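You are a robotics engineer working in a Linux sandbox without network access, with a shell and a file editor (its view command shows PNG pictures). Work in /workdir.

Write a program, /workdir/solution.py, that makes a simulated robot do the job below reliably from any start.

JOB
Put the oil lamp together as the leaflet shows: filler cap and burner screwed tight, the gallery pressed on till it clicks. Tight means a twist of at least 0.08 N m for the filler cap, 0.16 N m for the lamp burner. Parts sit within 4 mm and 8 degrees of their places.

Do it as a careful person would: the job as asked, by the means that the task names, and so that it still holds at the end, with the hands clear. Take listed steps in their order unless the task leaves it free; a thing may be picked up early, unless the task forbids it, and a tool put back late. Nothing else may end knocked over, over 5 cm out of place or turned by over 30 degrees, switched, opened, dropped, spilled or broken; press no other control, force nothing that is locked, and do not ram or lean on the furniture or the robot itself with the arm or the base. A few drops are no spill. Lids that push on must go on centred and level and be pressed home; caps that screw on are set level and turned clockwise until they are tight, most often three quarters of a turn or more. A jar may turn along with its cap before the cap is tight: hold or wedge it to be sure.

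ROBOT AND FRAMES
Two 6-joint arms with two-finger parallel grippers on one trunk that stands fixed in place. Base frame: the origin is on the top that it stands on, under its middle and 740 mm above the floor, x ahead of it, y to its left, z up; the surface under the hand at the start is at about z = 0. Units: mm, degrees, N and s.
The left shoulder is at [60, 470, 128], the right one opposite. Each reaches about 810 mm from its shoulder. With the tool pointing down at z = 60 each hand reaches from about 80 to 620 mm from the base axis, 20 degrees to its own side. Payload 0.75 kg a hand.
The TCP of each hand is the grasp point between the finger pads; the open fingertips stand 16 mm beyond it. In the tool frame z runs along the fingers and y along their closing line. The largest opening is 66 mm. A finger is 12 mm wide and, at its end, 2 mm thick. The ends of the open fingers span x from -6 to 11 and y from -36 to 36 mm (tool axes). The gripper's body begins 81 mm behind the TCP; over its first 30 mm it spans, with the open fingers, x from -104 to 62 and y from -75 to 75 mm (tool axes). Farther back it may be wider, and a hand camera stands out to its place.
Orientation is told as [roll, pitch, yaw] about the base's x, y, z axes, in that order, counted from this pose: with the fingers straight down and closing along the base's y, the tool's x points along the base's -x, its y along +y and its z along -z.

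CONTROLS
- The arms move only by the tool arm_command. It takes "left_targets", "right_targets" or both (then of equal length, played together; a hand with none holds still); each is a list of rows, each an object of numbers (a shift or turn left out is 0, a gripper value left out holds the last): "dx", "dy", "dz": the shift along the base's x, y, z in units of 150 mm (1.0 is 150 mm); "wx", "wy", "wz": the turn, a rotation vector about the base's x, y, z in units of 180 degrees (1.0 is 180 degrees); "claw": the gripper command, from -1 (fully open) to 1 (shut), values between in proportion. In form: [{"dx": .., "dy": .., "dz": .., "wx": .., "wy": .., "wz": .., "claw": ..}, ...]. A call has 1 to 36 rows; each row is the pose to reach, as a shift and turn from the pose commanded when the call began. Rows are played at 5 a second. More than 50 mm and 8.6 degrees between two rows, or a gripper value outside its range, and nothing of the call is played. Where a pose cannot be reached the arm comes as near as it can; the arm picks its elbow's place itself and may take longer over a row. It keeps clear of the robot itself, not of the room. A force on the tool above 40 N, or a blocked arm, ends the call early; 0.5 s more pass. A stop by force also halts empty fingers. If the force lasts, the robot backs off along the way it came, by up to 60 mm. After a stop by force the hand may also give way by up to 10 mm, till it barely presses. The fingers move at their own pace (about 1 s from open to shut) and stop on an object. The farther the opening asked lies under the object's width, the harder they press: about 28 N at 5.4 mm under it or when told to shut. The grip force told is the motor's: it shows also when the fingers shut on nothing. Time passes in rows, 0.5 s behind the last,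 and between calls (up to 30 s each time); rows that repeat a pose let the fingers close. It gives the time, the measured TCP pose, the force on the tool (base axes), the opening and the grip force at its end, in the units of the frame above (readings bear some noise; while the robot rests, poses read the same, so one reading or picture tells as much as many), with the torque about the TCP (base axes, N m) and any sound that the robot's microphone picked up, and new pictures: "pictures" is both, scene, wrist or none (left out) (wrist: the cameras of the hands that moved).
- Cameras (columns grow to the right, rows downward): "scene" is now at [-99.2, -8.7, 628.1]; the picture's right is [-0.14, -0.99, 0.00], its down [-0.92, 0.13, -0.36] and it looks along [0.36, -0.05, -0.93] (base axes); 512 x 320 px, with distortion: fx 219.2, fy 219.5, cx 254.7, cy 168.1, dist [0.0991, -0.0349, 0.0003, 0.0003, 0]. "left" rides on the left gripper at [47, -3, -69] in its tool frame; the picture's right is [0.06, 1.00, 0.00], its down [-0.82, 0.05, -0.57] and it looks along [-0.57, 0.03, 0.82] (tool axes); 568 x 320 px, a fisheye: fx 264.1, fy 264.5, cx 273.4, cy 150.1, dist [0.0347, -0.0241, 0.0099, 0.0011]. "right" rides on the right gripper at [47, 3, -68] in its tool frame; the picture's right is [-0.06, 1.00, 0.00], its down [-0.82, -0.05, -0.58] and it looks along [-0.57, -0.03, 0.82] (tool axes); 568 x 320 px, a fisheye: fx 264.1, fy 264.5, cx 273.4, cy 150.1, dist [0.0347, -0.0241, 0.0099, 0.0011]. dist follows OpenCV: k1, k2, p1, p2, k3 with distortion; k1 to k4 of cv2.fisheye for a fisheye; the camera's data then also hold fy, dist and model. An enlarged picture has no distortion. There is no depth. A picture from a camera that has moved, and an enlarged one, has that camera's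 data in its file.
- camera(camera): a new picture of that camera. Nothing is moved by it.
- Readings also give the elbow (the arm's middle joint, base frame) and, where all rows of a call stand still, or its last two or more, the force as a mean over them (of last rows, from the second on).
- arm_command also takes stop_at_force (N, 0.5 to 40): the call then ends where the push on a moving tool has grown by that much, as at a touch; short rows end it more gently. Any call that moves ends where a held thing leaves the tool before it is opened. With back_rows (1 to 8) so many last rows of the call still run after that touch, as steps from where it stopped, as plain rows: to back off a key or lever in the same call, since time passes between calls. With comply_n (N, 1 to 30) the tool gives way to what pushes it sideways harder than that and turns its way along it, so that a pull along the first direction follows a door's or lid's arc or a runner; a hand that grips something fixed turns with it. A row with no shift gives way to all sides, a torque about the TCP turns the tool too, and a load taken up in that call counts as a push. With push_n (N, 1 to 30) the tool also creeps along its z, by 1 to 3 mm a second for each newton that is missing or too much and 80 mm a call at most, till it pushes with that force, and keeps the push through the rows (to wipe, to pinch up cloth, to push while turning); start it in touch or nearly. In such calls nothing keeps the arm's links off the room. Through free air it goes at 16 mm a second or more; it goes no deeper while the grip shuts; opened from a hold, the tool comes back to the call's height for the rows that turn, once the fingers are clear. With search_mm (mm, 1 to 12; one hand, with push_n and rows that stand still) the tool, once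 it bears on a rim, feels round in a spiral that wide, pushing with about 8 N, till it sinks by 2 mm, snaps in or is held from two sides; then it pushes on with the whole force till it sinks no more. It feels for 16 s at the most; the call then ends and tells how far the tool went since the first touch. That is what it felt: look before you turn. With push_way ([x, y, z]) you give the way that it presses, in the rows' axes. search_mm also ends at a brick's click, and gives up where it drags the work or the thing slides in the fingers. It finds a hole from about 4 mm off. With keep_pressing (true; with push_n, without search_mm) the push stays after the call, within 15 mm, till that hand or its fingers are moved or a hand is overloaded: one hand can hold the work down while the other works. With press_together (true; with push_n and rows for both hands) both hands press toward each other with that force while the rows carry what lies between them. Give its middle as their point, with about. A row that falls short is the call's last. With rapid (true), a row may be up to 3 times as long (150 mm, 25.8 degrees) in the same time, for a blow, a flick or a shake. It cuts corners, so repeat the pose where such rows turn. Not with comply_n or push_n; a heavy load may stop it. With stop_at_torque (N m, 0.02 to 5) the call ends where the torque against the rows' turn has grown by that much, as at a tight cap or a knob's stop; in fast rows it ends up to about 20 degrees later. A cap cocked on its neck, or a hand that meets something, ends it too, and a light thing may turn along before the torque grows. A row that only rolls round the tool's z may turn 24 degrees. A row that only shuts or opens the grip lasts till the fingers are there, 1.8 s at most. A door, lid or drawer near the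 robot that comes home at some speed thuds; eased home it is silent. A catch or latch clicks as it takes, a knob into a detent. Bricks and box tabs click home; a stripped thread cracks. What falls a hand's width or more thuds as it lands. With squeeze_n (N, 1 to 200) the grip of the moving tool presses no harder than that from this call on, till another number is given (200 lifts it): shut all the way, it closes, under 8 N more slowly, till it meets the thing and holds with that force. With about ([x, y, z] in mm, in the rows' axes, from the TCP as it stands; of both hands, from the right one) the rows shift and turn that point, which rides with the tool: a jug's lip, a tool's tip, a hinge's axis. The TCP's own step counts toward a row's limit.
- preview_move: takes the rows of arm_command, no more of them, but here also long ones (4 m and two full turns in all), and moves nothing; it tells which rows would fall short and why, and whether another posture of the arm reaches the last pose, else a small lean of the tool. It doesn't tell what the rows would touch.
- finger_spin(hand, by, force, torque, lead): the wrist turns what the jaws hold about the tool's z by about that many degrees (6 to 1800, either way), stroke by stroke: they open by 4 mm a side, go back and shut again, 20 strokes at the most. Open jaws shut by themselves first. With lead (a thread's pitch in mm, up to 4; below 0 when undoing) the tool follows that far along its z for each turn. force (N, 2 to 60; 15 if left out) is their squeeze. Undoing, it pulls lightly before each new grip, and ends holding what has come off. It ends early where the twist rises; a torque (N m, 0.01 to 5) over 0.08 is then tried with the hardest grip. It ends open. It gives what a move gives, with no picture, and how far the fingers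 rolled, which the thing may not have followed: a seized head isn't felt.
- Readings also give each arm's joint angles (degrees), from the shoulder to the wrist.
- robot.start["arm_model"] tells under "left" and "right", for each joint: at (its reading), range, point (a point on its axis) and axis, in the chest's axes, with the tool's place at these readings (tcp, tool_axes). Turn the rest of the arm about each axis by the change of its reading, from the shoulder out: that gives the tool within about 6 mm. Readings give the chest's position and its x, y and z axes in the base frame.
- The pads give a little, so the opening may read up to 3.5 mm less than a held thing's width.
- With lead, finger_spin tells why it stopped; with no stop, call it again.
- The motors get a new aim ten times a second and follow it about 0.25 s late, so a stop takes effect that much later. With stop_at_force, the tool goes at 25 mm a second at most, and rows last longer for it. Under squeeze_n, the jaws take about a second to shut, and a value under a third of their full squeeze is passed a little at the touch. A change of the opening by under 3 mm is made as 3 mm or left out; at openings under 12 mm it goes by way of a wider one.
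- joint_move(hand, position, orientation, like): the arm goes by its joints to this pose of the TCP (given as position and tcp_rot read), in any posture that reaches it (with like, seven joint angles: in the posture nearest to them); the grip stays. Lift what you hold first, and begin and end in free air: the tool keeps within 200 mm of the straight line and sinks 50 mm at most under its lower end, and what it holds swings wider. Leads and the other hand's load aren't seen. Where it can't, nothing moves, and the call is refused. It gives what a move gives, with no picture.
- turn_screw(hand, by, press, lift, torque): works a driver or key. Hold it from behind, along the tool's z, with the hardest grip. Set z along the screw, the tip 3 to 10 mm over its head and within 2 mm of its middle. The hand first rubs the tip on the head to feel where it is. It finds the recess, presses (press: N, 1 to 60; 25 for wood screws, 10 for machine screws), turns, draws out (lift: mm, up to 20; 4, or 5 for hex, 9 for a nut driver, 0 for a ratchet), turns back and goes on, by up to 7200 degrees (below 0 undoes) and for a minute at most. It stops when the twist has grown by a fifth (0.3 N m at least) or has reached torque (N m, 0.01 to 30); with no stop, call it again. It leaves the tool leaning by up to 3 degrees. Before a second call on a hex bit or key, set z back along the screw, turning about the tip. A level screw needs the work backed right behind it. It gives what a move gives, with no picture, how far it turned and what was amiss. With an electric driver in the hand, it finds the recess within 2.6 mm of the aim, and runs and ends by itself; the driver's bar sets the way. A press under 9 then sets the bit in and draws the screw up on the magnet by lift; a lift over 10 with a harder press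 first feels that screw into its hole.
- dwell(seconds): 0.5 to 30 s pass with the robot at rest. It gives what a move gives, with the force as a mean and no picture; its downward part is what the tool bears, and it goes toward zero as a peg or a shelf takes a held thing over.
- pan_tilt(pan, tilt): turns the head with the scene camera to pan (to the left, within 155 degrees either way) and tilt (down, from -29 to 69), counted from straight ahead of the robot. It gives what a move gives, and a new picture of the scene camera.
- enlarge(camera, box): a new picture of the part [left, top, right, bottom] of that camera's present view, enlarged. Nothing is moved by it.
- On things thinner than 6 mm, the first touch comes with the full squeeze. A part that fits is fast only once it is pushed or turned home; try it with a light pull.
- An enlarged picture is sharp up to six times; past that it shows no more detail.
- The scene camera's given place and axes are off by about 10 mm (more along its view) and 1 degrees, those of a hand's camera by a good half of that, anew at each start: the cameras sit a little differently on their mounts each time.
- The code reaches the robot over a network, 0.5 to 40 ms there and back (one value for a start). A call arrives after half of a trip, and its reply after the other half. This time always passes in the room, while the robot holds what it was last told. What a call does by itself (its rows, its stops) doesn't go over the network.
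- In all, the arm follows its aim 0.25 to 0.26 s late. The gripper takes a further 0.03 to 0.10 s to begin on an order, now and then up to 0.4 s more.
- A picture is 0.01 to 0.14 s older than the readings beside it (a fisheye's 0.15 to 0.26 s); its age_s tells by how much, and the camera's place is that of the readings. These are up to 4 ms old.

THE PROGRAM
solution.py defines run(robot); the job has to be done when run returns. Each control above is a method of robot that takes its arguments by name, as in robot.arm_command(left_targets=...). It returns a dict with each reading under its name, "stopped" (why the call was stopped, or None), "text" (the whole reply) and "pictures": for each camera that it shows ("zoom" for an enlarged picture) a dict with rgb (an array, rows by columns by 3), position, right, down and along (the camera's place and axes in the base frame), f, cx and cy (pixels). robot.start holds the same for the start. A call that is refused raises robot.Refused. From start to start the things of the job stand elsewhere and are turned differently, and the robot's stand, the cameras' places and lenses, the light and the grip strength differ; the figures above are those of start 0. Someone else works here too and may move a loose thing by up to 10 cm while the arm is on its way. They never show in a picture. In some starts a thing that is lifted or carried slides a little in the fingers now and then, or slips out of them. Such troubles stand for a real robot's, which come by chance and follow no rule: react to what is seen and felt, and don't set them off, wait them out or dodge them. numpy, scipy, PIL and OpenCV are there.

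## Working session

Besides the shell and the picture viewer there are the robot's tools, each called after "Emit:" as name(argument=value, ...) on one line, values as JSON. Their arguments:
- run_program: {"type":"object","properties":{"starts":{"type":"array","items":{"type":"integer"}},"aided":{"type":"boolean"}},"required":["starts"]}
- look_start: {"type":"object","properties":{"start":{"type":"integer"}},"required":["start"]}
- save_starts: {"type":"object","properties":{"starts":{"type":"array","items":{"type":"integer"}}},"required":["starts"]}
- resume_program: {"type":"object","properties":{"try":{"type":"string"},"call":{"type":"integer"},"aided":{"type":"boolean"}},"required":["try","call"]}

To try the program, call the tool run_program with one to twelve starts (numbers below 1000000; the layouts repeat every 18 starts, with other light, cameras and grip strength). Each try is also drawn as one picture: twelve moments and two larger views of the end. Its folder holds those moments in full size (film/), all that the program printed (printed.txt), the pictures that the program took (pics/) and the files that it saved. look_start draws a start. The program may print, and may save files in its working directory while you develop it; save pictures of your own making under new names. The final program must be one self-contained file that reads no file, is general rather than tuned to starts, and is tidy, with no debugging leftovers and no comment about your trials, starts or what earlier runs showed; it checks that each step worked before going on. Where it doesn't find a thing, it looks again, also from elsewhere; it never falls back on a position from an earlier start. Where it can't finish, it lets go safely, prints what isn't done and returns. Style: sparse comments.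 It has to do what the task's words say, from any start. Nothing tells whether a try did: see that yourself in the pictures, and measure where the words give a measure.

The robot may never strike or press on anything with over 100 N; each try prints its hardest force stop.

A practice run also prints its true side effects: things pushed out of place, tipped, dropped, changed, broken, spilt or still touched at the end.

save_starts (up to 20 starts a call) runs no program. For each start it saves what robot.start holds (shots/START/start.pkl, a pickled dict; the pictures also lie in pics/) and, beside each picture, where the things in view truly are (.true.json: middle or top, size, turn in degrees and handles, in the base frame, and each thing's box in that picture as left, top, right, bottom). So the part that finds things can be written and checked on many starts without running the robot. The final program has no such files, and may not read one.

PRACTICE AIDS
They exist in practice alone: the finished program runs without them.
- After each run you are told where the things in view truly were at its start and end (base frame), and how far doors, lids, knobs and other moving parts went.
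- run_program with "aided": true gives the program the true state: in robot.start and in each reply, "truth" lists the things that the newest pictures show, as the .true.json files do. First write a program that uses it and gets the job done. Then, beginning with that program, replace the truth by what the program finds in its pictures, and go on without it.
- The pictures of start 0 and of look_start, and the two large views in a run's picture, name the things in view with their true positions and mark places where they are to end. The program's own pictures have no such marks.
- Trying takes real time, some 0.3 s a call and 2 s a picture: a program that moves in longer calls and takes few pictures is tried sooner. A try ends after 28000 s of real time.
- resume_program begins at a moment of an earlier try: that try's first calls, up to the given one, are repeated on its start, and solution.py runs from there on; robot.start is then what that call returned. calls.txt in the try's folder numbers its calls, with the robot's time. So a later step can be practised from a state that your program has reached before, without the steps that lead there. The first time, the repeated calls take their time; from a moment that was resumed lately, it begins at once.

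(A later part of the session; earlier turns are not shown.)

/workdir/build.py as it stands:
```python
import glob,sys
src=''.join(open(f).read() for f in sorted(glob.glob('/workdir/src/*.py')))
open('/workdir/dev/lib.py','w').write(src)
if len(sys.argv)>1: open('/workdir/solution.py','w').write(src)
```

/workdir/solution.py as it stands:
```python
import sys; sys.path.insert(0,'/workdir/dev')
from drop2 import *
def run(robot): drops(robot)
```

```bash
cd /workdir && python3 build.py && cat src/10_geom.py src/20_arm.py src/30_vision.py src/35_parts.py
```

```text
from collections import namedtuple
from itertools import islice, product

import cv2
import numpy as np
from scipy.spatial.transform import Rotation

X, Y, Z = np.eye(3)
DOWN = np.diag([-1.0, 1.0, -1.0])


def norm(v):
    return float(np.linalg.norm(v))


def unit(v):
    v = np.asarray(v, float)
    return v / np.maximum(np.linalg.norm(v, axis=-1, keepdims=True), 1e-9)


def wrap(a):
    return (np.asarray(a) + 180.0) % 360.0 - 180.0


def rot(v):
    """Matrix of a rotation vector given in degrees."""
    return cv2.Rodrigues(np.radians(np.asarray(v, float)))[0]


def unrot(R):
    return np.degrees(Rotation.from_matrix(R).as_rotvec())


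def angle(a, b):
    return float(np.degrees(np.arctan2(norm(np.cross(a, b)), np.dot(a, b))))


def bearing(v):
    return float(np.degrees(np.arctan2(v[1], v[0])))


def heading(a):
    return np.array([np.cos(np.radians(a)), np.sin(np.radians(a)), 0.0])


def swing(a, b):
    """The shortest rotation that takes direction a to direction b."""
    axis = np.cross(a, b)
    if norm(axis) < 1e-9:
        axis = np.cross(a, X if abs(unit(a)[0]) < 0.9 else Y)
    return rot(unit(axis) * angle(a, b))


class Pose:
    def __init__(self, p=(0, 0, 0), R=None):
        self.p = np.array(p, float)
        self.R = np.eye(3) if R is None else np.array(R, float)

    def __matmul__(self, other):
        if isinstance(other, Pose):
            return Pose(self.p + self.R @ other.p, self.R @ other.R)
        return np.asarray(other, float) @ self.R.T + self.p

    @property
    def inv(self):
        return Pose(-self.R.T @ self.p, self.R.T)

    @property
    def axis(self):
        return self.R[:, 2]

    def shifted(self, d):
        return Pose(self.p + d, self.R)

    def turned(self, R, about):
        return Pose(about + R @ (self.p - about), R @ self.R)

    def nudged(self, d):
        """Shift by d[:3] and turn by d[3:], both in the parent's axes."""
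        return Pose(self.p + d[:3], rot(d[3:]) @ self.R)

    def offset_to(self, other):
        return np.r_[other.p - self.p, unrot(other.R @ self.R.T)]


# ---------------------------------------------------------------- arms

SIDES = {"left": 1, "right": -1}
OTHER = {"left": "right", "right": "left"}
UPPER = np.array([60.0, 0.0, 300.0])
FOREARM, HAND = 300.0, 200.0
LIMITS = np.array([[-150, 150], [-60, 70], [13, 172], [-175, 175], [12, 126], [-175, 175]], float)
FULL_OPEN = 66.0


def about(axis, degrees):
    """Rotations about one coordinate axis, for any number of angles."""
    a = np.radians(degrees)
    i, j = (axis + 1) % 3, (axis + 2) % 3
    R = np.zeros(np.shape(a) + (3, 3))
    R[..., axis, axis] = 1
    R[..., i, i] = R[..., j, j] = np.cos(a)
    R[..., j, i] = np.sin(a)
    R[..., i, j] = -np.sin(a)
    return R


def links(side, q):
    """TCP, tool axes, joint points and joint axes, from the shoulder."""
    q = np.moveaxis(np.asarray(q, float), -1, 0)
    waist = about(2, -side * q[0])
    elbow = waist @ about(1, q[1]) @ UPPER
    fore = waist @ about(1, q[1] + q[2]) @ about(2, -side * q[3])
    wrist = elbow + FOREARM * fore[..., 2]
    R = fore @ about(1, q[4]) @ about(2, -side * q[5])
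    points = np.stack([0 * elbow, 0 * elbow, elbow, wrist, wrist, wrist], -2)
    axes = np.stack([-side * waist[..., 2], waist[..., 1], waist[..., 1],
                     -side * fore[..., 2], fore[..., 1], -side * R[..., 2]], -2)
    return wrist + HAND * R[..., 2], R, points, axes


def forward(side, q):
    return Pose(*links(side, q)[:2])


def inverse(side, p, R):
    """Joint angles for TCP poses given from the shoulder; NaN where out of reach."""
    w = p - HAND * R[..., 2]
    waist = np.degrees(np.arctan2(w[..., 1], w[..., 0]))
    upper, crook = norm(UPPER), np.degrees(np.arctan2(UPPER[0], UPPER[2]))
    c = ((w * w).sum(-1) - upper ** 2 - FOREARM ** 2) / (2 * upper * FOREARM)
    bend = np.arccos(np.where(np.abs(c) < 1, c, np.nan))
    lean = np.degrees(np.arctan2(np.hypot(w[..., 0], w[..., 1]), w[..., 2])
                      - np.arctan2(FOREARM * np.sin(bend), upper + FOREARM * c))
    bend = np.degrees(bend)
    M = np.swapaxes(about(2, waist) @ about(1, lean + bend), -1, -2) @ R
    twist = np.degrees(np.arctan2(M[..., 1, 2], M[..., 0, 2]))
    pitch = np.degrees(np.arccos(np.clip(M[..., 2, 2], -1, 1)))
    roll = np.degrees(np.arctan2(M[..., 2, 1], -M[..., 2, 0]))
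    return np.stack([-side * waist, lean - crook, bend + crook, -side * twist, pitch, -side * roll], -1)


def slack(q):
    """Degrees left to the nearest joint limit."""
    return np.nan_to_num(np.minimum(q - LIMITS[:, 0], LIMITS[:, 1] - q).min(-1), nan=-99.0)


class Arm:
    """Plays joint paths as rows, leading each joint by its sag and its friction."""

    def __init__(self, link, name):
        self.link, self.name, self.side = link, name, SIDES[name]
        model = link.state["arm_model"][name]
        self.shoulder = np.array(link.state["chest position"]) + model["point"][1]
        self.load = 0.0
        self.aim = forward(self.side, self.q + self.give(self.q)[0])

    def reading(self, key):
        return np.array(self.link.state[f"{self.name}_{key}"], float)

    @property
    def opening(self):
        return float(self.reading("opening"))

    @property
    def pose(self):
        R = Rotation.from_euler("xyz", self.reading("tcp_rot"), degrees=True).as_matrix()
        return Pose(self.reading("position"), R @ DOWN)

    @property
    def q(self):
        return self.joints_at(self.pose)

    @property
    def lead(self):
        q = self.q
        return wrap(np.nan_to_num(inverse(self.side, self.aim.p, self.aim.R) - q - self.give(q)[0]))

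    def joints_at(self, pose):
        coarse = np.delete(self.reading("joint angles"), 2)
        fine = inverse(self.side, pose.p - self.shoulder, pose.R)
        return fine if np.all(np.abs(fine - coarse) < 3) else coarse

    def give(self, q):
        """Sag and half the friction band of each joint, in degrees."""
        tcp, _, points, axes = links(self.side, q)
        out = np.cross(axes[1], Z)
        elbow, wrist, tip = points[2] @ out, points[3] @ out, tcp @ out
        weight = 0.0098 * self.load
        at_elbow = 0.0115 * (wrist - elbow) + 0.003 * (tip - wrist) + weight * (tip - elbow)
        at_shoulder = at_elbow + (0.0188 + weight) * elbow
        sag = np.array([0, -0.2 * at_shoulder, -0.12 * at_elbow, 0, 0, 0])
        return sag, np.array([0.12, 0.38 + 0.09 * abs(at_shoulder), 0.35, 0.18, 0.22, 0.17])

    def play(self, path, hold=2, opening=None, touching=False, **options):
        """Follow joint angles, one set a row. Returns why it stopped, if it did."""
        before = last = self.q
        band = self.give(before)[1]
        lead, way, aims = np.clip(self.lead, -band, band), np.zeros(6), []
        for q in path:
            sag, band = self.give(q)
            moving = np.abs(q - last) > 0.04
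            way = np.where(moving, np.sign(q - last), way)
            last = np.where(moving, q, last)
            lead = np.where(way != 0, way * band, lead)
            aims.append(q + sag + lead)
        poses = self.spaced([self.aim] + [forward(self.side, a) for a in aims])
        poses += poses[-1:] * hold
        while len(poses) > 1:
            n = 36 if max(norm(poses[0].offset_to(p)[3:]) for p in poses[:37]) < 170 else 18
            stopped = self.send([poses[0].offset_to(p) for p in poses[1:n + 1]], opening, **options)
            if stopped:
                return stopped
            poses = poses[n:]
        if not touching:
            sag, band = self.give(self.q)
            slid = (way != 0) & ((np.abs(self.q - before) > 0.25) | (np.abs(self.q - path[-1]) < 0.05))
            self.aim = forward(self.side, self.q + sag + np.where(slid, way * band, np.clip(self.lead, -band, band)))
        return None

    @staticmethod
    def spaced(poses):
        out = poses[:1]
        for a, b in zip(poses, poses[1:]):
            d = a.offset_to(b)
            n = int(max(norm(d[:3]) / 49, norm(d[3:]) / 8.4)) + 1
            out += [a.nudged(d * (i + 1) / n) for i in range(n)]
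        return out

    def send(self, steps, opening=None, **options):
        rows = [dict(zip(("dx", "dy", "dz", "wx", "wy", "wz"), map(float, np.r_[d[:3] / 150, d[3:] / 180])))
                for d in steps]
        if opening is not None:
            for row in rows:
                row["claw"] = float(np.clip(1 - 2 * opening / FULL_OPEN, -1, 1))
        reply = self.link.call("arm_command", **{f"{self.name}_targets": rows}, **options)
        if not reply["stopped"] and "out of reach" in reply["text"]:
            self.aim = forward(self.side, self.q + self.give(self.q)[0])
            return f"the {self.name} arm fell short"
        self.aim = forward(self.side, self.q) if reply["stopped"] else self.aim.nudged(steps[-1])
        return reply["stopped"]

    def settle(self, opening=None, press=0.0, **options):
        """Take the lead off the joints, so that they do not creep on; press is how far down to aim instead."""
        aim = forward(self.side, self.q + self.give(self.q)[0]).shifted(-press * Z)
        poses = self.spaced([self.aim, aim])[1:] + [aim] * (opening is not None)
        return self.send([self.aim.offset_to(pose) for pose in poses], opening, **options)

    def roll(self, degrees, step, sink=0.0, **options):
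        """Turn about the tool's own axis alone; positive is clockwise seen from behind."""
        n = int(np.ceil(abs(degrees) / step))
        whole = np.r_[sink * self.aim.axis, degrees * self.aim.axis]
        return self.send([whole * (i + 1) / n for i in range(n)], **options)

    def paced(self, path, speed=40.0):
        """Resample a dense joint path into rows that start and end gently."""
        path = np.vstack([self.q, path])
        tcp, R = links(self.side, path)[:2]
        cos = (np.einsum("nij,nij->n", R[1:], R[:-1]) - 1) / 2
        cost = np.maximum.reduce([np.linalg.norm(np.diff(tcp, axis=0), axis=1) / speed,
                                  np.degrees(np.arccos(np.clip(cos, -1, 1))) / min(8.0, speed / 3),
                                  np.abs(np.diff(path, axis=0)).max(1) / 12])
        s = np.r_[0, np.cumsum(cost + 1e-9)]
        n = int(np.ceil(s[-1])) + (2 if s[-1] > 0.5 else 0)
        pace = np.minimum(1, 0.35 * np.minimum(np.arange(n) + 1, n - np.arange(n)))
        at = np.cumsum(pace) / pace.sum() * s[-1]
        return np.stack([np.interp(at, s, column) for column in path.T], 1)


class Trouble(Exception):
    """A step did not go as it should."""


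class Link:
    """The robot, its latest readings and what it has heard."""

    def __init__(self, robot):
        self.robot = robot
        self.state = dict(robot.start)
        self.heard = ""

    def call(self, control, **arguments):
        try:
            reply = getattr(self.robot, control)(**arguments)
        except self.robot.Refused as refusal:
            raise Trouble(f"{control} was refused: {refusal}") from None
        self.state.update({k: v for k, v in reply.items() if k != "pictures"})
        self.heard += "".join(line for line in reply["text"].splitlines() if line.startswith("heard"))
        return reply


# ---------------------------------------------------------------- shapes and pictures

class Lathe:
    """A solid of revolution, from its (radius, height) profile."""

    def __init__(self, profile, at=(0, 0, 0), glass=False):
        self.a = np.array(profile, float)
        self.b = np.roll(self.a, -1, 0)
        along = unit(self.b - self.a)
        self.n = np.c_[along[:, 1], -along[:, 0]]
        self.crease = (self.n * np.roll(self.n, 1, 0)).sum(1) < 0.82
        self.at, self.glass = np.array(at, float), glass

    def edges(self, eye, step):
        """Points, tangents and whether on the outline, of what may show as edges from eye."""
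        eye = eye - self.at
        rho, facing = max(np.hypot(*eye[:2]), 1e-6), np.arctan2(eye[1], eye[0])
        found = []
        for i, (r, z) in enumerate(self.a):
            n = self.n[i]
            if r > 0 and not (self.glass and n[0] < 0 and z < self.a[:, 1].max()):
                count = int(np.clip(2 * np.pi * r / step, 16, 110))
                phi = (np.arange(count) + 0.37 * i) * 2 * np.pi / count
                one, two = [m[0] * (rho * np.cos(phi - facing) - r) + m[1] * (eye[2] - z) > 0
                            for m in (self.n[i - 1], n)]
                keep = (one != two) | (self.crease[i] & (one | self.glass))
                out = unit(n + self.n[i - 1])
                found += [(r, z, p, 0, 0, 1, *out, o) for p, o in zip(phi[keep], (one != two)[keep])]
            cos = (r - n[1] * (eye[2] - z) / n[0]) / rho if n[0] > 0.05 else 1
            if abs(cos) < 1:
                d = self.b[i] - self.a[i]
                count = int(norm(d) / step + 0.6)
                found += [(*(self.a[i] + d * (j + 0.5) / count), facing + sign * np.arccos(cos), *unit(d), 0, *n, 1)
                          for j in range(count) for sign in (1, -1)]
        r, z, phi, dr, dz, round_, nr, nz, outline = np.array(found).T[:, :, None]
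        radial, level = np.c_[np.cos(phi), np.sin(phi), 0 * phi], np.c_[-np.sin(phi), np.cos(phi), 0 * phi]
        return self.at + r * radial + z * Z, dr * radial + dz * Z + round_ * level, nr * radial + nz * Z, outline[:, 0]

    def hides(self, points, eye):
        if self.glass:
            return np.zeros(len(points), bool)
        P, D = points - self.at, unit(eye - points)
        nr, nz = self.n.T
        u, v = (self.n * self.a).sum(1) - nz * P[:, 2:], -nz * D[:, 2:]
        A = nr ** 2 * (D[:, :2] ** 2).sum(1)[:, None] - v * v
        B = nr ** 2 * (P[:, :2] * D[:, :2]).sum(1)[:, None] - u * v
        C = nr ** 2 * (P[:, :2] ** 2).sum(1)[:, None] - u * u
        A = np.where(np.abs(A) < 1e-12, 1e-12, A)
        root = np.sqrt(np.maximum(B * B - A * C, 0))
        d = self.b - self.a
        hidden = np.zeros(len(P), bool)
        for t in ((root - B) / A, (-root - B) / A):
            Q = P[:, None] + t[..., None] * D[:, None]
            r, z = np.hypot(Q[..., 0], Q[..., 1]) - self.a[:, 0], Q[..., 2] - self.a[:, 1]
            f = (r * d[:, 0] + z * d[:, 1]) / (d * d).sum(1)
            hidden |= ((t > 1.0) & (t < norm(eye - self.at) + 100) & (f >= 0) & (f <= 1)
                       & (np.abs(r * nr + z * nz) < 0.05)).any(1)
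        return hidden


class Lines:
    """Straight edges."""

    def __init__(self, *segments):
        self.segments = np.array(segments, float)

    def edges(self, eye, step):
        rows = [np.r_[a + (b - a) * (j + 0.5) / n, unit(b - a)]
                for a, b in self.segments for n in [max(2, int(norm(b - a) / step))] for j in range(n)]
        rows = np.array(rows)
        return rows[:, :3], rows[:, 3:], unit(eye - rows[:, :3]), np.ones(len(rows))

    def hides(self, points, eye):
        return np.zeros(len(points), bool)


def finger_edges(opening):
    outline = [((7.8, 0, 14.5), (-0.9, 0, 14.5)), ((-1.7, 0, 13), (-10, 0, -35)), ((9.3, 0, -25), (15, 0, -45))]
    return Lines(*[[(x, side * (opening / 2 + y), z) for x, y, z in ends] for ends in outline for side in (1, -1)])


def behind_fingers(points, eye, opening):
    """Whether a finger stands between eye and points, all in the tool's frame."""
    hidden = np.zeros(len(points), bool)
    for side in (1, -1):
        normals = np.array([[0, 0, 1], [1, 0, 0.3], [-1, 0, 0.18], [0, -side, 0], [0, side, 0.36], [0, 0, -1]])
        limits = np.array([15.5, 13.8, 5.0, 0.3 - opening / 2, opening / 2 + 8.5, 85])
        start, rate = points @ normals.T - limits, (eye - points) @ normals.T
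        t = -start / np.where(np.abs(rate) < 1e-9, 1e-9, rate)
        hidden |= np.where(rate < 0, t, 0).max(1) < np.where(rate >= 0, t, 1).min(1)
    return hidden


class View:
    """An undistorted picture and the camera's place as the robot reads it."""

    def __init__(self, camera, rgb, given, f, centre):
        self.camera, self.rgb, self.given = camera, np.ascontiguousarray(rgb), given
        self.f, self.centre = f, centre
        self.size = np.array(self.rgb.shape[1::-1])
        smooth = cv2.GaussianBlur(self.rgb.astype(np.float32), (0, 0), 0.8)
        self.tint = smooth / (smooth.mean(2, keepdims=True) + 15)
        self.layers = np.dstack([np.sqrt(smooth.mean(2) + 10) * 22, (self.tint[..., 0] - self.tint[..., 2]) * 130,
                                 (self.tint[..., 1] * 2 - self.tint[..., 0] - self.tint[..., 2]) * 70])
        self._grain, self._blurred = None, {}

    def pixels(self, points):
        return points[..., :2] / np.maximum(points[..., 2:], 1e-3) * self.f + self.centre

    def rays(self, pixels):
        pixels = np.asarray(pixels, float)
        return np.concatenate([(pixels - self.centre) / self.f, np.ones(pixels.shape[:-1] + (1,))], -1)

    def inside(self, pixels, border=3):
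        return ((pixels > border) & (pixels < self.size - 1 - border)).all(-1)

    def edges_across(self, pixels, normals, reach):
        """Offsets and strengths of the clearest edges along each normal."""
        d = np.arange(-reach - 1, reach + 1.01, 0.5)
        line = pixels[:, None] + d[:, None] * normals[:, None]
        sideways = np.c_[-normals[:, 1], normals[:, 0]][:, None]
        values = sum(sample(self.layers, line + s * sideways) for s in (-1.5, 0, 1.5)) / 3
        g = np.linalg.norm(values[:, 2:] - values[:, :-2], axis=2)
        low, mid, high = g[:, :-2], g[:, 1:-1], g[:, 2:]
        offset = d[2:-2] + 0.25 * (low - high) / np.minimum(low - 2 * mid + high, -1e-6)
        peak = np.where((mid >= low) & (mid > high), mid, 0)
        best = np.argsort(-peak, 1)[:, :6]
        peak, offset = np.take_along_axis(peak, best, 1), np.take_along_axis(offset, best, 1)
        return np.where(peak > 0, offset, 0), peak ** 2 / (peak ** 2 + 16)

    def grain(self, blur):
        """Direction of the edges near each pixel, as a vector of twice their angle."""
        if self._grain is None:
            gx, gy = (cv2.Sobel(self.layers, -1, i, 1 - i) / 8 for i in (1, 0))
            xx, xy, yy = gx * gx, gx * gy, gy * gy
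            self._grain = 0
            for part in (slice(0, 1), slice(1, 3)):
                a, b, c = (m[..., part].sum(2) for m in (xx, xy, yy))
                self._grain = self._grain + np.dstack([a - c, 2 * b]) / (a + c + 20)[..., None]
        if blur not in self._blurred:
            self._blurred = {blur: cv2.GaussianBlur(self._grain, (0, 0), blur)}
        return self._blurred[blur]

    def alignment(self, pixels, normals, blur):
        """How well the picture's edges at these pixels lie across these normals, from -1 to 1."""
        x, y = np.moveaxis(normals, -1, 0)
        return (sample(self.grain(blur), pixels, cv2.BORDER_CONSTANT) * np.stack([x * x - y * y, 2 * x * y], -1)).sum(-1)


def camera_pose(data):
    U, _, V = np.linalg.svd(np.array([data["right"], data["down"], data["along"]], float).T)
    return Pose(data["position"], U @ V)


def sample(image, pixels, border=cv2.BORDER_REPLICATE):
    pixels = np.asarray(pixels, np.float32)
    return cv2.remap(image, pixels[..., 0], pixels[..., 1], cv2.INTER_LINEAR, borderMode=border)


# ---------------------------------------------------------------- the parts

FILLER = Lathe([(0, 41), (11.5, 41), (11.5, 42.8), (7.3, 42.8), (7.3, 50), (6.3, 51), (5.3, 51), (5.3, 50.8),
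                (0, 50.8)], at=(50, 0, 0))
SPOKES = Lines(*[[r * heading(a) + s * heading(a + 90) + 3.3 * Z for r in (23, 51)]
                 for a in (0, 120, 240) for s in (-2.5, 2.5)])
MARKS = {"font": FILLER, "ring": SPOKES}
SHAPES = {
    "stand": [Lathe([(0, 0), (80, 0), (80, 5), (72.8, 11), (72, 26), (68.7, 26), (67, 10), (0, 10)])],
    "font": [Lathe([(0, 0), (62, 0), (66, 2.2), (66, 35), (64.8, 38), (19, 45), (19, 60), (14.3, 60), (14.3, 44),
                    (0, 44)])],
    "cap": [Lathe([(0, 0), (12.4, 0), (12.4, 13), (6, 14.5), (0, 15)])],
    "burner": [Lathe([(0, 0), (12.5, 0), (13.8, 1.5), (13.8, 8), (21.8, 8), (21.8, 24), (16, 24), (16, 42),
                      (14.6, 43.5), (7.6, 43.5), (7.6, 67), (6.7, 68), (5, 68), (4.5, 50), (0, 50)])],
    "ring": [Lathe([(52, 0), (63, 0), (63, 12.3), (61.3, 12.3), (59.7, 3.3), (52, 3.3)]),
             Lathe([(16.5, 0), (21.1, 0), (21.1, 10), (16.5, 10)])],
    "wick": [Lathe([(8, 0), (11.1, 0), (11.1, 24.5), (10.5, 25.7), (8, 25.7)])],
    "spreader": [Lathe([(0, 0), (3, 0), (4, 1), (4, 18), (7, 18), (7, 31), (9.5, 31), (9.5, 32.5), (0, 32.5)])],
    "gallery": [Lathe([(16, 0), (23.5, 0), (24.6, 5), (25.4, 10), (25.7, 28), (24, 28), (22.5, 17), (22, 13.2),
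                       (12.4, 13.2), (12.4, 10), (16, 10)])],
    "chimney": [Lathe([(19, 0), (21.6, 0), (21.6, 22), (25.1, 39.5), (25.1, 55), (17.6, 93), (17.6, 150),
                       (15, 150), (15, 93), (22.5, 55), (22.5, 39.5), (19, 22)], glass=True)],
    "shade": [Lathe([(55.7, 0), (58.4, 0), (58.4, 12), (57.7, 23), (56.2, 31), (51.4, 43.5), (47.2, 52), (42, 60),
                     (35.3, 65.5), (30, 69.5), (30, 88), (27, 88), (27, 68), (50, 42)])],
}
RADIUS = {name: max(s.a[:, 0].max() for s in shapes if isinstance(s, Lathe)) for name, shapes in SHAPES.items()}
HEIGHT = {name: max(s.a[:, 1].max() for s in shapes if isinstance(s, Lathe)) for name, shapes in SHAPES.items()}

# Where the fingers hold it (height on the part, depth on the tool), its width there, the tool's tilts, its mass.
Grip = namedtuple("Grip", "height depth width tilts mass")
LEANS = (0, 10, -10, 20, -20, 30, 40)
GRIPS = {
    "font": Grip(54, 9, 38, LEANS[:6], 0.3),
    "cap": Grip(9, 10.5, 24.8, LEANS, 0.02),
    "burner": Grip(35, 8, 31.2, LEANS, 0.1),
    "ring": Grip(6, 11, 42.2, LEANS[:6], 0.08),
    "wick": Grip(17, 6, 22.2, LEANS, 0.0),
    "spreader": Grip(30, 7, 19, LEANS, 0.01),
    "gallery": Grip(19, 6, 51.2, LEANS, 0.04),
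    "chimney": Grip(125, 0, 35.2, (30, 20, 40, 10, 50, 0, 60, -20), 0.06),
    "shade": Grip(80, 5, 60, (60, 55, 65, 70), 0.2),
}
# Degrees by which a part may sit cocked between the pads; the spreader is held by a thin disc.
SWAY = {name: 6.0 if name == "spreader" else 0.6 for name in GRIPS}
FROM_THE_FOOT = {"burner": Grip(16, 11.5, 43.6, (), 0.1), "cap": Grip(5.7, 10.5, 24.8, (), 0.02),
                 "spreader": Grip(21, 9, 14, (), 0.01)}

# In the leaflet's order: what it goes on and where; how far above that it is clear of the lamp,
# first meets a close fit, and rests at most before it is screwed or pressed home; its play there.
Seat = namedtuple("Seat", "on at clear entry rest play")
SEATS = {
    "font": Seat("stand", (0, 0, 10), 16, 16, 3, 1.5),
    "cap": Seat("font", (50, 0, 43), 17, 8, 7.2, 0.8),
    "burner": Seat("font", (0, 0, 52), 12, 8, 6.6, 0.8),
    "ring": Seat("burner", (0, 0, 24), 44, 19.5, 2.5, 0.8),
    "wick": Seat("burner", (0, 0, 43.5), 24.5, 24.5, 2.5, 0.7),
    "spreader": Seat("burner", (0, 0, 50), 19, 18, 2.5, 0.7),
    "gallery": Seat("burner", (0, 0, 34), 49, 39, 4.5, 0.8),
    "chimney": Seat("gallery", (0, 0, 13.2), 36, 15, 3, 1.3),
    "shade": Seat("ring", (0, 0, 3.3), 170, 9, 3, 1.3),
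}
```

```bash
cd /workdir && cat src/40_belief.py src/45_scan.py
```

```text
# ---------------------------------------------------------------- what is where

PLAY = np.array([0.04, 0.06, 0.06, 0.12, 0.12, 0.15])


def twist_columns(points, axes):
    return np.c_[np.cross(points, axes), axes].T * np.pi / 180


def spread(pose, pivot, shifts, turns):
    """Covariance of a pose that may shift, and turn about a pivot, by these deviations."""
    G = np.eye(6)
    G[:3, 3:] = np.radians(np.cross(np.eye(3), pose.p - pivot).T)
    return G @ np.diag(np.square(np.r_[shifts, turns])) @ G.T


class Belief:
    """A Kalman filter over the errors of arms and cameras and the poses of the parts, fed by picture edges."""

    def __init__(self, link, arms):
        self.arms = arms
        self.value, self.parent, self.slot = {}, {}, {}
        self.P = np.zeros((0, 0))
        self.mount, self.posture, self.last_seen = {}, {}, {}
        self.marked, self.ignored = set(), set()
        self.put("head", Pose(), [10, 10, 20, 1.2, 1.2, 1.2])
        for name, arm in arms.items():
            self.mount[name] = arm.pose.inv @ camera_pose(link.robot.start["pictures"][name])
            self.posture[name] = arm.q
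            self.put(name + " base", Pose(arm.shoulder), [10, 5, 3, 0.3, 0.3, 0.1])
            self.put(name + " joints", np.zeros(6), [0.5, 0.6, 0.6, 2, 2.5, 3])
            self.put(name + " play", np.zeros(6), PLAY)
            self.put(name + " eye", self.mount[name], [5, 5, 10, 0.6, 0.6, 0.6])
        self.rng = np.random.default_rng(0)

    def put(self, name, value, sigma, parent=None):
        """Start an estimate afresh; sigma is six deviations or a covariance."""
        if name not in self.slot:
            self.slot[name] = slice(len(self.P), len(self.P) + 6)
            self.P = np.pad(self.P, (0, 6))
        s = self.slot[name]
        self.P[s, :] = self.P[:, s] = 0
        self.P[s, s] = np.diag(np.square(sigma)) if np.ndim(sigma) == 1 else sigma
        self.value[name], self.parent[name] = value, parent

    def doubt(self, name, sigma):
        s = self.slot[name]
        self.P[s, s] += np.diag(np.square(sigma)) if np.ndim(sigma) == 1 else sigma

    def forget(self, name):
        self.last_seen[name] = self.pose(name).p * [1, 1, 0]
        del self.value[name]

    @property
    def parts(self):
        return [name for name in SHAPES if name in self.value]

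    def holder(self, name):
        while name is not None and name not in self.arms:
            name = self.parent[name]
        return name

    def on_lamp(self, name):
        return name == "stand" or (self.parent.get(name) in SHAPES and self.on_lamp(self.parent[name]))

    def error(self, hand):
        return self.value[hand + " joints"] + self.value[hand + " play"]

    def pose(self, name):
        """Pose of a part or of a hand's tool in the base frame."""
        if name in self.arms:
            return self.value[name + " base"] @ forward(SIDES[name], self.posture[name] + self.error(name))
        parent = self.parent[name]
        return self.value[name] if parent is None else self.pose(parent) @ self.value[name]

    def joints(self, hand, p, R):
        """The readings at which a tool truly has these poses."""
        base = self.value[hand + " base"].inv
        return inverse(SIDES[hand], base @ p, base.R @ R) - self.error(hand)

    def follow(self, hand, q):
        """Take new joint readings; the play in the joints changes as they turn."""
        kept = np.exp(-np.abs(q - self.posture[hand]).max() / 25)
        s = self.slot[hand + " play"]
        self.value[hand + " play"] = self.value[hand + " play"] * kept
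        self.P[s, :] *= kept
        self.P[:, s] *= kept
        self.doubt(hand + " play", PLAY * np.sqrt(1 - kept ** 2))
        self.posture[hand] = q

    def eye(self, camera, given=None):
        return given @ self.value["head"] if camera == "scene" else self.pose(camera) @ self.value[camera + " eye"]

    def block_twists(self, name, frame):
        G = np.zeros((6, len(self.P)))
        origin = frame @ self.value[name].p
        G[:, self.slot[name]] = np.c_[np.r_[frame.R, np.zeros((3, 3))], twist_columns(origin, frame.R.T)]
        return G

    def twists(self, name):
        """How a part or tool moves in the base frame with each number of the state."""
        if name in self.arms:
            base = self.value[name + " base"]
            _, _, points, axes = links(SIDES[name], self.posture[name] + self.error(name))
            G = self.block_twists(name + " base", Pose())
            for block in (" joints", " play"):
                G[:, self.slot[name + block]] = twist_columns(base @ points, axes @ base.R.T)
            return G
        parent = self.parent[name]
        if parent is None:
            return self.block_twists(name, Pose())
        return self.twists(parent) + self.block_twists(name, self.pose(parent))

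    def eye_twists(self, view):
        if view.camera == "scene":
            return self.block_twists("head", view.given)
        return self.twists(view.camera) + self.block_twists(view.camera + " eye", self.pose(view.camera))

    def apply(self, values, step):
        self.value = {name: v.nudged(step[self.slot[name]]) if isinstance(v, Pose) else v + step[self.slot[name]]
                      for name, v in values.items()}

    def hidden(self, points, eye, own):
        hidden = np.zeros(len(points), bool)
        for name in self.parts:
            pose = self.pose(name)
            middle = pose @ (Z * HEIGHT[name] / 2)
            near = (np.linalg.norm(np.cross(unit(eye - points), middle - points), axis=1)
                    < np.hypot(RADIUS[name], HEIGHT[name] / 2) + 2) & ~hidden
            if near.any() and (name == own or own not in self.arms):
                local = pose.inv
                for shape in SHAPES[name]:
                    hidden[near] |= shape.hides(local @ points[near], local @ eye)
        for hand, arm in self.arms.items():
            if own != hand:
                local = self.pose(hand).inv
                hidden |= behind_fingers(local @ points, local @ eye, arm.opening)
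        return hidden

    def outline(self, view, name, spacing=5.0):
        """Visible edge points and tangents of a part, or of a hand's fingers, in its own frame."""
        eye, pose = self.eye(view.camera, view.given), self.pose(name)
        middle = eye.inv @ (pose @ (Z * HEIGHT.get(name, 0) / 2))
        reach = np.hypot(RADIUS.get(name, 50), HEIGHT.get(name, 50) / 2)
        if middle[2] < 25 or not view.inside(view.pixels(middle), -1.5 * reach * view.f / middle[2]):
            return np.zeros((0, 3)), np.zeros((0, 3))
        shapes = [finger_edges(self.arms[name].opening)] if name in self.arms else SHAPES[name]
        shapes = shapes + [MARKS[name]] if name in self.marked else shapes
        step = max(spacing * middle[2] / view.f, reach / 25)
        P, T, out, _ = (np.concatenate(x) for x in zip(*[s.edges(pose.inv @ eye.p, step) for s in shapes]))
        seen = (eye.inv @ pose) @ P
        keep = (seen[:, 2] > 20) & view.inside(view.pixels(seen))
        keep[keep] = ~self.hidden(pose @ (P + 0.2 * out)[keep], eye.p, name)
        return P[keep], T[keep]

    def project(self, view, name, P, T):
        """Pixels, edge normals, scale, and how the pixels move with a twist of the part."""
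        eye, pose = self.eye(view.camera, view.given), self.pose(name)
        world = pose @ P
        Q = eye.inv @ world
        pixels, scale = view.pixels(Q), view.f / Q[:, 2]
        D = (np.eye(3)[:2] - (Q[:, :2] / Q[:, 2:])[:, :, None] * Z) * scale[:, None, None] @ eye.R.T
        along = unit(np.einsum("nij,nj->ni", D, T @ pose.R.T))
        return pixels, np.c_[along[:, 1], -along[:, 0]], scale, np.concatenate([D, np.cross(world[:, None], D)], 2)

    def spot(self, view, name, pose):
        """Start a part's estimate where a picture shows it, tied to the errors of that camera."""
        middle, lying = Z * HEIGHT[name] / 2, abs(pose.axis[2]) < 0.99
        slant = 1 if name == "burner" else 6
        self.put(name, pose, spread(pose, pose @ middle, [60, 60, 0.01 + lying], 0.01 + lying * np.array([slant, slant, 6])))
        _, _, (scale,), (D,) = self.project(view, name, middle[None], X[None])
        J, pixels = D @ (self.twists(name) - self.eye_twists(view)), max(2, scale * (6 if name == "chimney" else 1))
        self.P -= self.P @ J.T @ np.linalg.solve(J @ self.P @ J.T + pixels ** 2 * np.eye(2), J @ self.P)
        self.marked.discard(name)

    def search(self, view, names):
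        """Move the estimates, within their doubt, to where the outlines best follow the picture's edges."""
        pixels, normals, moves, weights = [], [], [], []
        for name in names:
            P, T = self.outline(view, name)
            if len(P) >= 8:
                pick = np.linspace(0, len(P) - 1, min(len(P), max(50, 260 // len(names)))).astype(int)
                u, n, _, D = self.project(view, name, P[pick], T[pick])
                pixels.append(u)
                normals.append(n)
                moves.append(D @ (self.twists(name) - self.eye_twists(view)))
                weights.append(np.full(len(u), min(len(P), 150) ** 0.5 / len(u)))
        if not pixels:
            return np.zeros(len(self.P))
        pixels, normals, moves, weights = map(np.concatenate, (pixels, normals, moves, weights))
        spread, basis = np.linalg.eigh(self.P)
        root = basis * np.sqrt(np.maximum(spread, 0))
        U, size, V = np.linalg.svd(moves.reshape(-1, len(self.P)) @ root, full_matrices=False)
        shift = size / np.sqrt(len(pixels))
        k = int((shift > 0.7).sum())
        if k == 0:
            return np.zeros(len(self.P))
        modes, shift = U[:, :k] * size[:k], shift[:k]
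        crowd = self.rng.normal(size=(int(np.clip(40 * shift[0], 150, 1500)), k)) * 1.3
        crowd[0] = 0
        for blur in np.geomspace(np.clip(shift[0] / 4, 1.5, 4), 1.2, 7):
            at = pixels + (crowd @ modes.T).reshape(len(crowd), -1, 2)
            fit = view.alignment(at, normals, blur) @ weights
            best = crowd[np.argsort(0.025 * (crowd ** 2).sum(1) - fit * np.sqrt(blur))[:20]]
            jitter = self.rng.normal(size=(300, k)) * np.minimum(1.2 * blur / shift, 0.6)
            crowd = np.vstack([best, np.repeat(best, 15, 0) + jitter * self.rng.uniform(0.3, 1.5, (300, 1))])
        return root @ V[:k].T @ best[0]

    def fit(self, view, names, prior, step):
        """Refine a step from the prior. Returns it, the information gained and each part's share of found edges."""
        info, support = np.zeros_like(self.P), {}
        for reach, sigmas in ((7, (3, 2, 1.4)), (4, (1.2, 0.8, 0.7))):
            self.apply(prior, step)
            found = {}
            for name in names:
                P, T = self.outline(view, name)
                if len(P) >= 8:
                    u, n, scale, _ = self.project(view, name, P, T)
                    loose = np.maximum(1, scale / 4)
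                    found[name] = (P, T, u, n, loose, *view.edges_across(u, n, int(reach * loose.mean())))
            for sigma in sigmas:
                info, pull, support = np.zeros_like(self.P), np.zeros(len(self.P)), {}
                for name, (P, T, u0, n, loose, offsets, strengths) in found.items():
                    u, _, scale, D = self.project(view, name, P, T)
                    gaps = offsets - ((u - u0) * n).sum(1)[:, None]
                    odds = strengths * np.exp(-0.5 * (gaps / (sigma * loose)[:, None]) ** 2)
                    gap, odds = gaps[np.arange(len(P)), odds.argmax(1)], odds.max(1)
                    w = odds / (odds + 0.15) / (0.4 ** 2 + (0.15 * scale) ** 2) * min(1, 30 / len(P))
                    J = np.einsum("ni,nij->nj", n, D) @ (self.twists(name) - self.eye_twists(view))
                    info += J.T @ (J * w[:, None])
                    pull += J.T @ (w * (gap + J @ step))
                    support[name] = (float(np.minimum(1, 2 * odds).mean()), len(P))
                step = self.P @ np.linalg.solve(np.eye(len(self.P)) + info @ self.P, pull)
                self.apply(prior, step)
        return step, info, support

    def find_mark(self, view, name):
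        """Turn a part's estimate about its axis till its filler neck or its spokes fit the picture."""
        eye, pose, scores = self.eye(view.camera, view.given), self.pose(name), []
        turns = np.arange(0, 360 if name == "font" else 120, 1.5)
        for turn in turns:
            spun = about(2, turn)
            P, T, _, _ = MARKS[name].edges((pose.inv @ eye.p) @ spun, 2.0)
            u, n, _, _ = self.project(view, name, P @ spun.T, T @ spun.T)
            scores.append(view.alignment(u[None], n, 1.5).mean())
        scores = np.array(scores)
        best = turns[scores.argmax()]
        rival = scores[np.abs(wrap((turns - best) * 240 / len(turns))) > 25].max()
        if scores.max() > max(0.15, 1.5 * rival):
            self.value[name] = self.value[name] @ Pose(R=about(2, best))
            self.doubt(name, np.r_[0, 0, 0, 1.5 * np.abs(self.value[name].axis)])
            self.marked.add(name)
        return scores.max(), rival

    def observe(self, view, names, least=0.4):
        """Update from a picture. Returns the share of edges found for each part that was in view."""
        for hand, arm in self.arms.items():
            self.follow(hand, arm.joints_at(view.given @ self.mount[hand].inv) if hand == view.camera else arm.q)
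        prior, names = dict(self.value), [name for name in names if name not in self.ignored]
        step, info, support = self.fit(view, names, prior, self.search(view, names))
        shares = {name: share for name, (share, _) in support.items()}
        good = [name for name in support if shares[name] >= least]
        if good and len(good) < len(support):
            step, info, support = self.fit(view, good, prior, step)
            shares.update({name: share for name, (share, _) in support.items()})
        if good:
            self.P = np.linalg.solve(np.eye(len(self.P)) + self.P @ info, self.P)
            self.P = (self.P + self.P.T) / 2
        else:
            self.value = prior
        return shares


# ---------------------------------------------------------------- finding things on the table

Find = namedtuple("Find", "score name pose")
BLOCK = [Lathe([(3, 0), (22.6, 0), (22.6, 20), (3, 20)])]
STUFF = {"stand": "iron", "font": "brass", "ring": "brass", "burner": "brass", "gallery": "brass", "cap": "brass",
         "shade": "green", "chimney": "pale", "wick": "pale", "spreader": "pale", "block": "wood"}


def ramp(x, low, high):
    return np.clip((x - low) / (high - low), 0, 1)


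def on_level(eye, rays, height):
    """Where a camera's rays come down to this height."""
    rays = rays @ eye.R.T
    return eye.p + rays * (height - eye.p[2]) / np.minimum(rays[..., 2:], -0.1)


def stitch(tiles, f=640.0):
    """One picture from several enlargements of the same view."""
    low = np.min([-t.centre / t.f for t in tiles], 0)
    size = ((np.max([(t.size - 1 - t.centre) / t.f for t in tiles], 0) - low) * f).astype(int)
    rgb = np.zeros((size[1], size[0], 3), np.uint8)
    for t in tiles:
        M = np.c_[np.eye(2) * f / t.f, -low * f - t.centre * f / t.f]
        cv2.warpAffine(t.rgb, M, tuple(size), rgb, borderMode=cv2.BORDER_TRANSPARENT)
    return View(tiles[0].camera, rgb, tiles[0].given, f, -low * f)


def visible_edges(name, eye, step):
    """Points and tangents of the edges that a lone part shows, in its own frame."""
    P, T, out, _ = (np.concatenate(x) for x in zip(*[shape.edges(eye, step) for shape in SHAPES[name]]))
    seen = ~np.any([shape.hides(P + 0.2 * out, eye) for shape in SHAPES[name]], 0)
    return P[seen], T[seen]


def rests(name):
    """The poses in which a part can rest on the table, upright first."""
    profile = np.vstack([shape.a for shape in SHAPES[name]])
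    rim = cv2.convexHull(np.vstack([profile, profile * [-1, 1]]).astype(np.float32))[:, 0].astype(float)
    poses = [Pose()]
    for a, b in zip(rim, np.roll(rim, -1, 0)):
        out = unit([b[1] - a[1], a[0] - b[0]])
        tilt = np.degrees(np.arctan2(out[0], -out[1]))
        balance = (np.array([0, 0.45 * HEIGHT[name]]) - a) @ unit(b - a)
        reversible = name == "wick" and abs(tilt) > 150
        if out[0] > -1e-6 and abs(tilt) > 45 and norm(b - a) > 10 and -2 < balance < norm(b - a) + 2 and not reversible:
            poses.append(Pose(Z * (out @ a), about(1, abs(tilt))))
    return poses


class Scan:
    """Tells the table from what stands on it, and matches the parts' silhouettes against that."""

    def __init__(self, view, eye):
        self.view, self.eye = view, eye
        logs = np.log(cv2.GaussianBlur(view.rgb.astype(np.float32), (0, 0), 0.9) + 8)
        colour = logs @ np.float32([[1 / 3, 1, -1], [1 / 3, 0, 2], [1 / 3, -1, -1]])
        coarse = colour[::8, ::8]
        ground = self.ground(np.dstack(np.meshgrid(*(np.arange(n)[::8] for n in view.size))))
        bare = (np.abs(ground[..., :2] - [200, 0]) < [350, 400]).all(2) & (coarse[..., 0] > 4.0)
        usual = np.median(coarse[bare] if bare.any() else coarse.reshape(-1, 3), 0)
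        for _ in range(2):
            like = (np.abs(coarse - usual) < [0.6, 0.08, 0.07]).all(2, keepdims=True).astype(np.float32)
            sums = cv2.GaussianBlur(np.dstack([(coarse - usual) * like, like]), (0, 0), view.f / 90)
            usual = usual + sums[..., :3] / (sums[..., 3:] + 0.02)
        light, warm, green = np.moveaxis(colour - cv2.resize(usual, tuple(view.size)), 2, 0)
        self.table = ramp(abs(warm), 0.11, 0.05) * ramp(abs(green), 0.14, 0.08) * ramp(light, -1.1, -0.8)
        self.paper = (light > 0.2) & (warm < -0.03)
        self.stuff = {"brass": ramp(warm, 0.2, 0.45) * ramp(green, 0.2, 0.3),
                      "wood": ramp(warm, 0.1, 0.2) * ramp(green, 0.42, 0.3) * ramp(light, -0.9, -0.6),
                      "green": ramp(warm, 0, -0.2) * ramp(green, 0.3, 0.6),
                      "iron": ramp(warm, -0.05, -0.15) * ramp(green, 0.3, 0.2) * ramp(light, -0.4, -0.6),
                      "pale": ramp(abs(warm + 0.23), 0.18, 0.12) * ramp(green, 0.25, 0.15) * ramp(light, -0.7, -0.45)}

    def ground(self, pixels, height=0.0):
        return on_level(self.eye, self.view.rays(pixels), height)

    def pixels(self, points):
        return self.view.pixels(self.eye.inv @ points)

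    def silhouette(self, name, pose, border):
        """A part's mask and the pixel of its top left corner."""
        circle = np.array([heading(a) for a in range(0, 361, 18)])
        rings = [self.pixels(pose @ (s.a[:, :1, None] * circle + s.a[:, 1:, None] * Z)) for s in SHAPES.get(name, BLOCK)]
        quads = np.concatenate([np.stack([a[:, :-1], a[:, 1:], b[:, 1:], b[:, :-1]], 2).reshape(-1, 4, 2)
                                for a in rings for b in [np.roll(a, -1, 0)]]).clip(-400, self.view.size + 400)
        corner = quads.min((0, 1)).astype(int) - border
        mask = np.zeros((quads.max((0, 1)).astype(int) + border + 2 - corner)[::-1], np.uint8)
        for quad in np.round((quads - corner) * 8).astype(np.int32):
            cv2.fillConvexPoly(mask, quad, 1, shift=3)
        return mask, corner

    @staticmethod
    def patch(image, corner, shape):
        """A cut from a map, with zeros where it reaches past the picture."""
        return cv2.warpAffine(image, np.c_[np.eye(2), -corner], tuple(shape[::-1]), flags=cv2.INTER_NEAREST)

    def match(self, name, pose, reach):
        """Slide a silhouette by up to reach pixels to where it has its stuff inside and table round it."""
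        mask, corner = self.silhouette(name, pose, 7)
        core = cv2.erode(mask, np.ones((2, 2), np.uint8))
        band = cv2.dilate(mask, np.ones((11, 11), np.uint8)) - cv2.dilate(mask, np.ones((3, 3), np.uint8))
        stuff, table = (self.patch(m, corner - reach, np.add(mask.shape, 2 * reach))
                        for m in (self.stuff[STUFF[name]], self.table))
        share, inside, outside = (
            cv2.matchTemplate(image, np.float32(weights / max(weights.sum(), 1)), cv2.TM_CCORR)
            for image, weights in ((stuff, core), (table, core), (0.4 + 0.6 * table - 0.4 * stuff, band)))
        _, score, _, at = cv2.minMaxLoc((outside - inside) * ramp(share, 0.1, 0.45))
        middle = pose @ (Z * HEIGHT.get(name, 20) / 2)
        moved = self.ground(self.pixels(middle) + at - reach, middle[2])
        return Find(score, name, pose.shifted(moved - middle))

    def edge_score(self, name, pose):
        if name not in SHAPES:
            return 0.8
        P, T = visible_edges(name, pose.inv @ self.eye.p, RADIUS[name] / 6)
        u = self.pixels(pose @ P)
        t = unit(self.pixels(pose @ (P + 0.1 * T)) - u)
        shifts = np.mgrid[-2:3, -2:3].reshape(2, -1).T[:, None]
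        return float(self.view.alignment(u + shifts, t[:, ::-1] * [1, -1], 0.7).mean(1).max())

    def top_misfit(self, name, pose):
        """The wick and the spreader look alike, but only the wick has a dark bore."""
        if name not in ("wick", "spreader"):
            return 0.0
        top = pose @ (Z * HEIGHT[name]) if pose.axis[2] > 0 else pose.p
        solid = float(sample(self.stuff["pale"], self.pixels(top) + np.mgrid[-1:2, -1:2].T).mean())
        return 0.6 * (solid if name == "wick" else 1 - solid)

    def seeds(self, name):
        """Pixels at which a patch of the part's stuff and size stands out from the table."""
        size = max(2.0, 0.25 * min(RADIUS.get(name, 23), 50) * self.view.f / max(self.eye.p[2], 80))
        stuff, table = (cv2.resize(m, None, fx=0.5, fy=0.5, interpolation=cv2.INTER_AREA)
                        for m in (self.stuff[STUFF[name]], self.table))
        peaks = cv2.GaussianBlur(stuff, (0, 0), 1.3 * size) * cv2.GaussianBlur(table, (0, 0), 3.5 * size) ** 2
        at = np.argwhere((peaks == cv2.dilate(peaks, np.ones((int(size) * 4 + 1,) * 2))) & (peaks > 0.02))
        at = 2.0 * at[np.argsort(-peaks[tuple(at.T)]), ::-1]
        return at[(np.abs(self.ground(at)[:, :2] - [280, 0]) < [520, 560]).all(1)][:12]

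    def candidates(self, name, tipped):
        def spun(pose, yaw):
            return pose.turned(about(2, yaw), pose @ (Z * HEIGHT.get(name, 20) / 2))

        found = []
        for seed in self.seeds(name):
            for rest in rests(name) if tipped else [Pose()]:
                middle, lying = rest @ (Z * HEIGHT.get(name, 20) / 2), abs(rest.axis[2]) < 0.99
                spot = self.ground(seed, middle[2])
                reach = int(0.7 * max(RADIUS.get(name, 23), middle[2]) * self.view.f / norm(spot - self.eye.p)) + 6
                find = max((self.match(name, spun(rest.shifted(spot - middle), yaw), reach)
                            for yaw in (range(0, 360, 20) if lying else [0])), key=lambda f: f.score)
                if find.score > 0.3:
                    for _ in range(2):
                        find = self.match(name, find.pose, reach // 3)
                    find = max((self.match(name, spun(find.pose, yaw), 5)
                                for yaw in (range(-12, 13, 4) if lying else [0])), key=lambda f: f.score)
                    detail = self.edge_score(name, find.pose) - (0 if lying else self.top_misfit(name, find.pose))
                    unusual, faint = rest.axis[2] < 0.99 and name != "burner", name == "chimney"
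                    found.append(find._replace(score=find.score + detail - 0.15 * unusual + 0.25 * faint))
        return found

    def lookalikes(self, name, point, span, known):
        """Poses round a point, at any height and tilt, in which a part's outline follows edges not yet known."""
        middle, size, far = Z * HEIGHT[name] / 2, np.hypot(RADIUS[name], HEIGHT[name] / 2), norm(point - self.eye.p)
        frame = self.eye.turned(swing(self.eye.axis, point - self.eye.p), self.eye.p)
        f, half, pad = 21 * far / size, int(21 * span / size), 36
        grid = np.mgrid[-half - pad:half + pad + 1, -half - pad:half + pad + 1].T
        at = self.pixels(frame @ np.dstack([grid, np.full(grid.shape[:2], f)]))
        coarse = max(0.3, 0.4 * self.view.f / f)
        fresh = ramp(cv2.GaussianBlur(self.stuff[STUFF[name]], (0, 0), 2 + 3 * coarse), 0.02, 0.15)
        for pixel in self.pixels(known).astype(int):
            cv2.circle(fresh, tuple(pixel.tolist()), 2, 0, -1)
        small = View(None, sample(cv2.GaussianBlur(self.view.rgb, (0, 0), coarse), at), frame, f, np.zeros(2))
        grain = small.grain(0.6) * sample(cv2.GaussianBlur(fresh, (0, 0), coarse), at, cv2.BORDER_CONSTANT)[..., None]
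        found = []
        for depth, tilt in product(far + np.linspace(-1, 1, 5) * min(span / 2, 45), range(0, 181, 9)):
            pose = Pose(Z * depth, about(1, tilt)) @ Pose(-middle)
            P, T = visible_edges(name, pose.inv.p, size / 14)
            u, ahead = (f * (Q[:, 0] + 1j * Q[:, 1]) / Q[:, 2] for Q in (pose @ P, pose @ (P + 0.1 * T)))
            across = -np.exp(2j * np.angle(ahead - u))
            for spin in np.linspace(0, 360, int(40 * np.sin(np.radians(tilt))) + 1, endpoint=False):
                turn, stamp = np.exp(1j * np.radians(spin)), np.zeros((2 * pad + 1,) * 2, np.complex64)
                rows, columns = (np.round(part(u * turn)).astype(int).clip(-pad, pad) + pad for part in (np.imag, np.real))
                np.add.at(stamp, (rows, columns), across * turn ** 2 / len(u) ** 0.8)
                _, score, _, best = cv2.minMaxLoc(cv2.matchTemplate(grain, np.dstack([stamp.real, stamp.imag]), cv2.TM_CCORR))
                ray = np.r_[np.subtract(best, half), f]
                found.append(Find(score, name, frame @ Pose(R=swing(Z, ray) @ about(2, spin)) @ pose))
        poses = []
        for find in sorted(found, key=lambda f: -f.score)[:400]:
            if all(angle(find.pose.axis, other.axis) > 20 or norm(np.cross(
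                    find.pose @ middle - other @ middle, frame.axis)) > size / 2 for other in poses):
                poses.append(find.pose)
        return poses[:8]

    def explain(self, name, pose):
        """Take a known thing out of the maps."""
        mask, corner = self.silhouette(name, pose, 4)
        self.blank(self.patch(cv2.dilate(mask, np.ones((3, 3), np.uint8)), -corner, self.table.shape) > 0)

    def blank(self, where):
        self.table[where] = 0.5
        for stuff in self.stuff.values():
            stuff[where] = 0

    def find(self, names, tipped=()):
        """Poses for as many of these things as can be told apart; the sure ones are settled first."""
        found = {}
        for least in (1.7, 1.0):
            pool = [find for name in names if name not in found for find in self.candidates(name, name in tipped)]
            for find in sorted(pool, key=lambda f: -f.score):
                if find.name not in found and find.score > least and self.match(find.name, find.pose, 0).score > 0.3:
                    found[find.name] = find
                    self.explain(find.name, find.pose)
        return found

    def bare_share(self, name, pose):
        """How much of a part's silhouette shows bare table."""
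        mask, corner = self.silhouette(name, pose, 2)
        core = cv2.erode(mask, np.ones((3, 3), np.uint8))
        return float((self.patch(self.table, corner, mask.shape) * core).sum() / max(core.sum(), 1))

    def leaflet(self):
        """Pixels along the leaflet's foot, if it shows; it is taken out of the maps."""
        rows, columns = np.nonzero(self.paper)
        ahead = np.zeros(self.paper.shape, np.uint8)
        ahead[rows, columns] = (np.abs(self.ground(np.c_[columns, rows])[:, :2] - [900, 250]) < [650, 600]).all(1)
        ahead = cv2.morphologyEx(ahead, cv2.MORPH_CLOSE, np.ones((5, 5), np.uint8))
        blobs = cv2.findContours(ahead, cv2.RETR_EXTERNAL, cv2.CHAIN_APPROX_NONE)[0]
        sheet = np.zeros_like(ahead)
        cv2.drawContours(sheet, sorted(blobs, key=cv2.contourArea)[-1:], -1, 1, -1)
        sheet = cv2.morphologyEx(sheet, cv2.MORPH_OPEN, np.ones((45, 45), np.uint8))
        columns = np.flatnonzero(sheet.any(0))
        if len(columns) < 100:
            return None
        rows = len(sheet) - sheet[::-1, columns].argmax(0)
        self.blank(cv2.dilate(sheet, np.ones((5, 5), np.uint8)) > 0)
        return np.c_[columns, rows][rows > np.percentile(rows, 75) - 20]
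```

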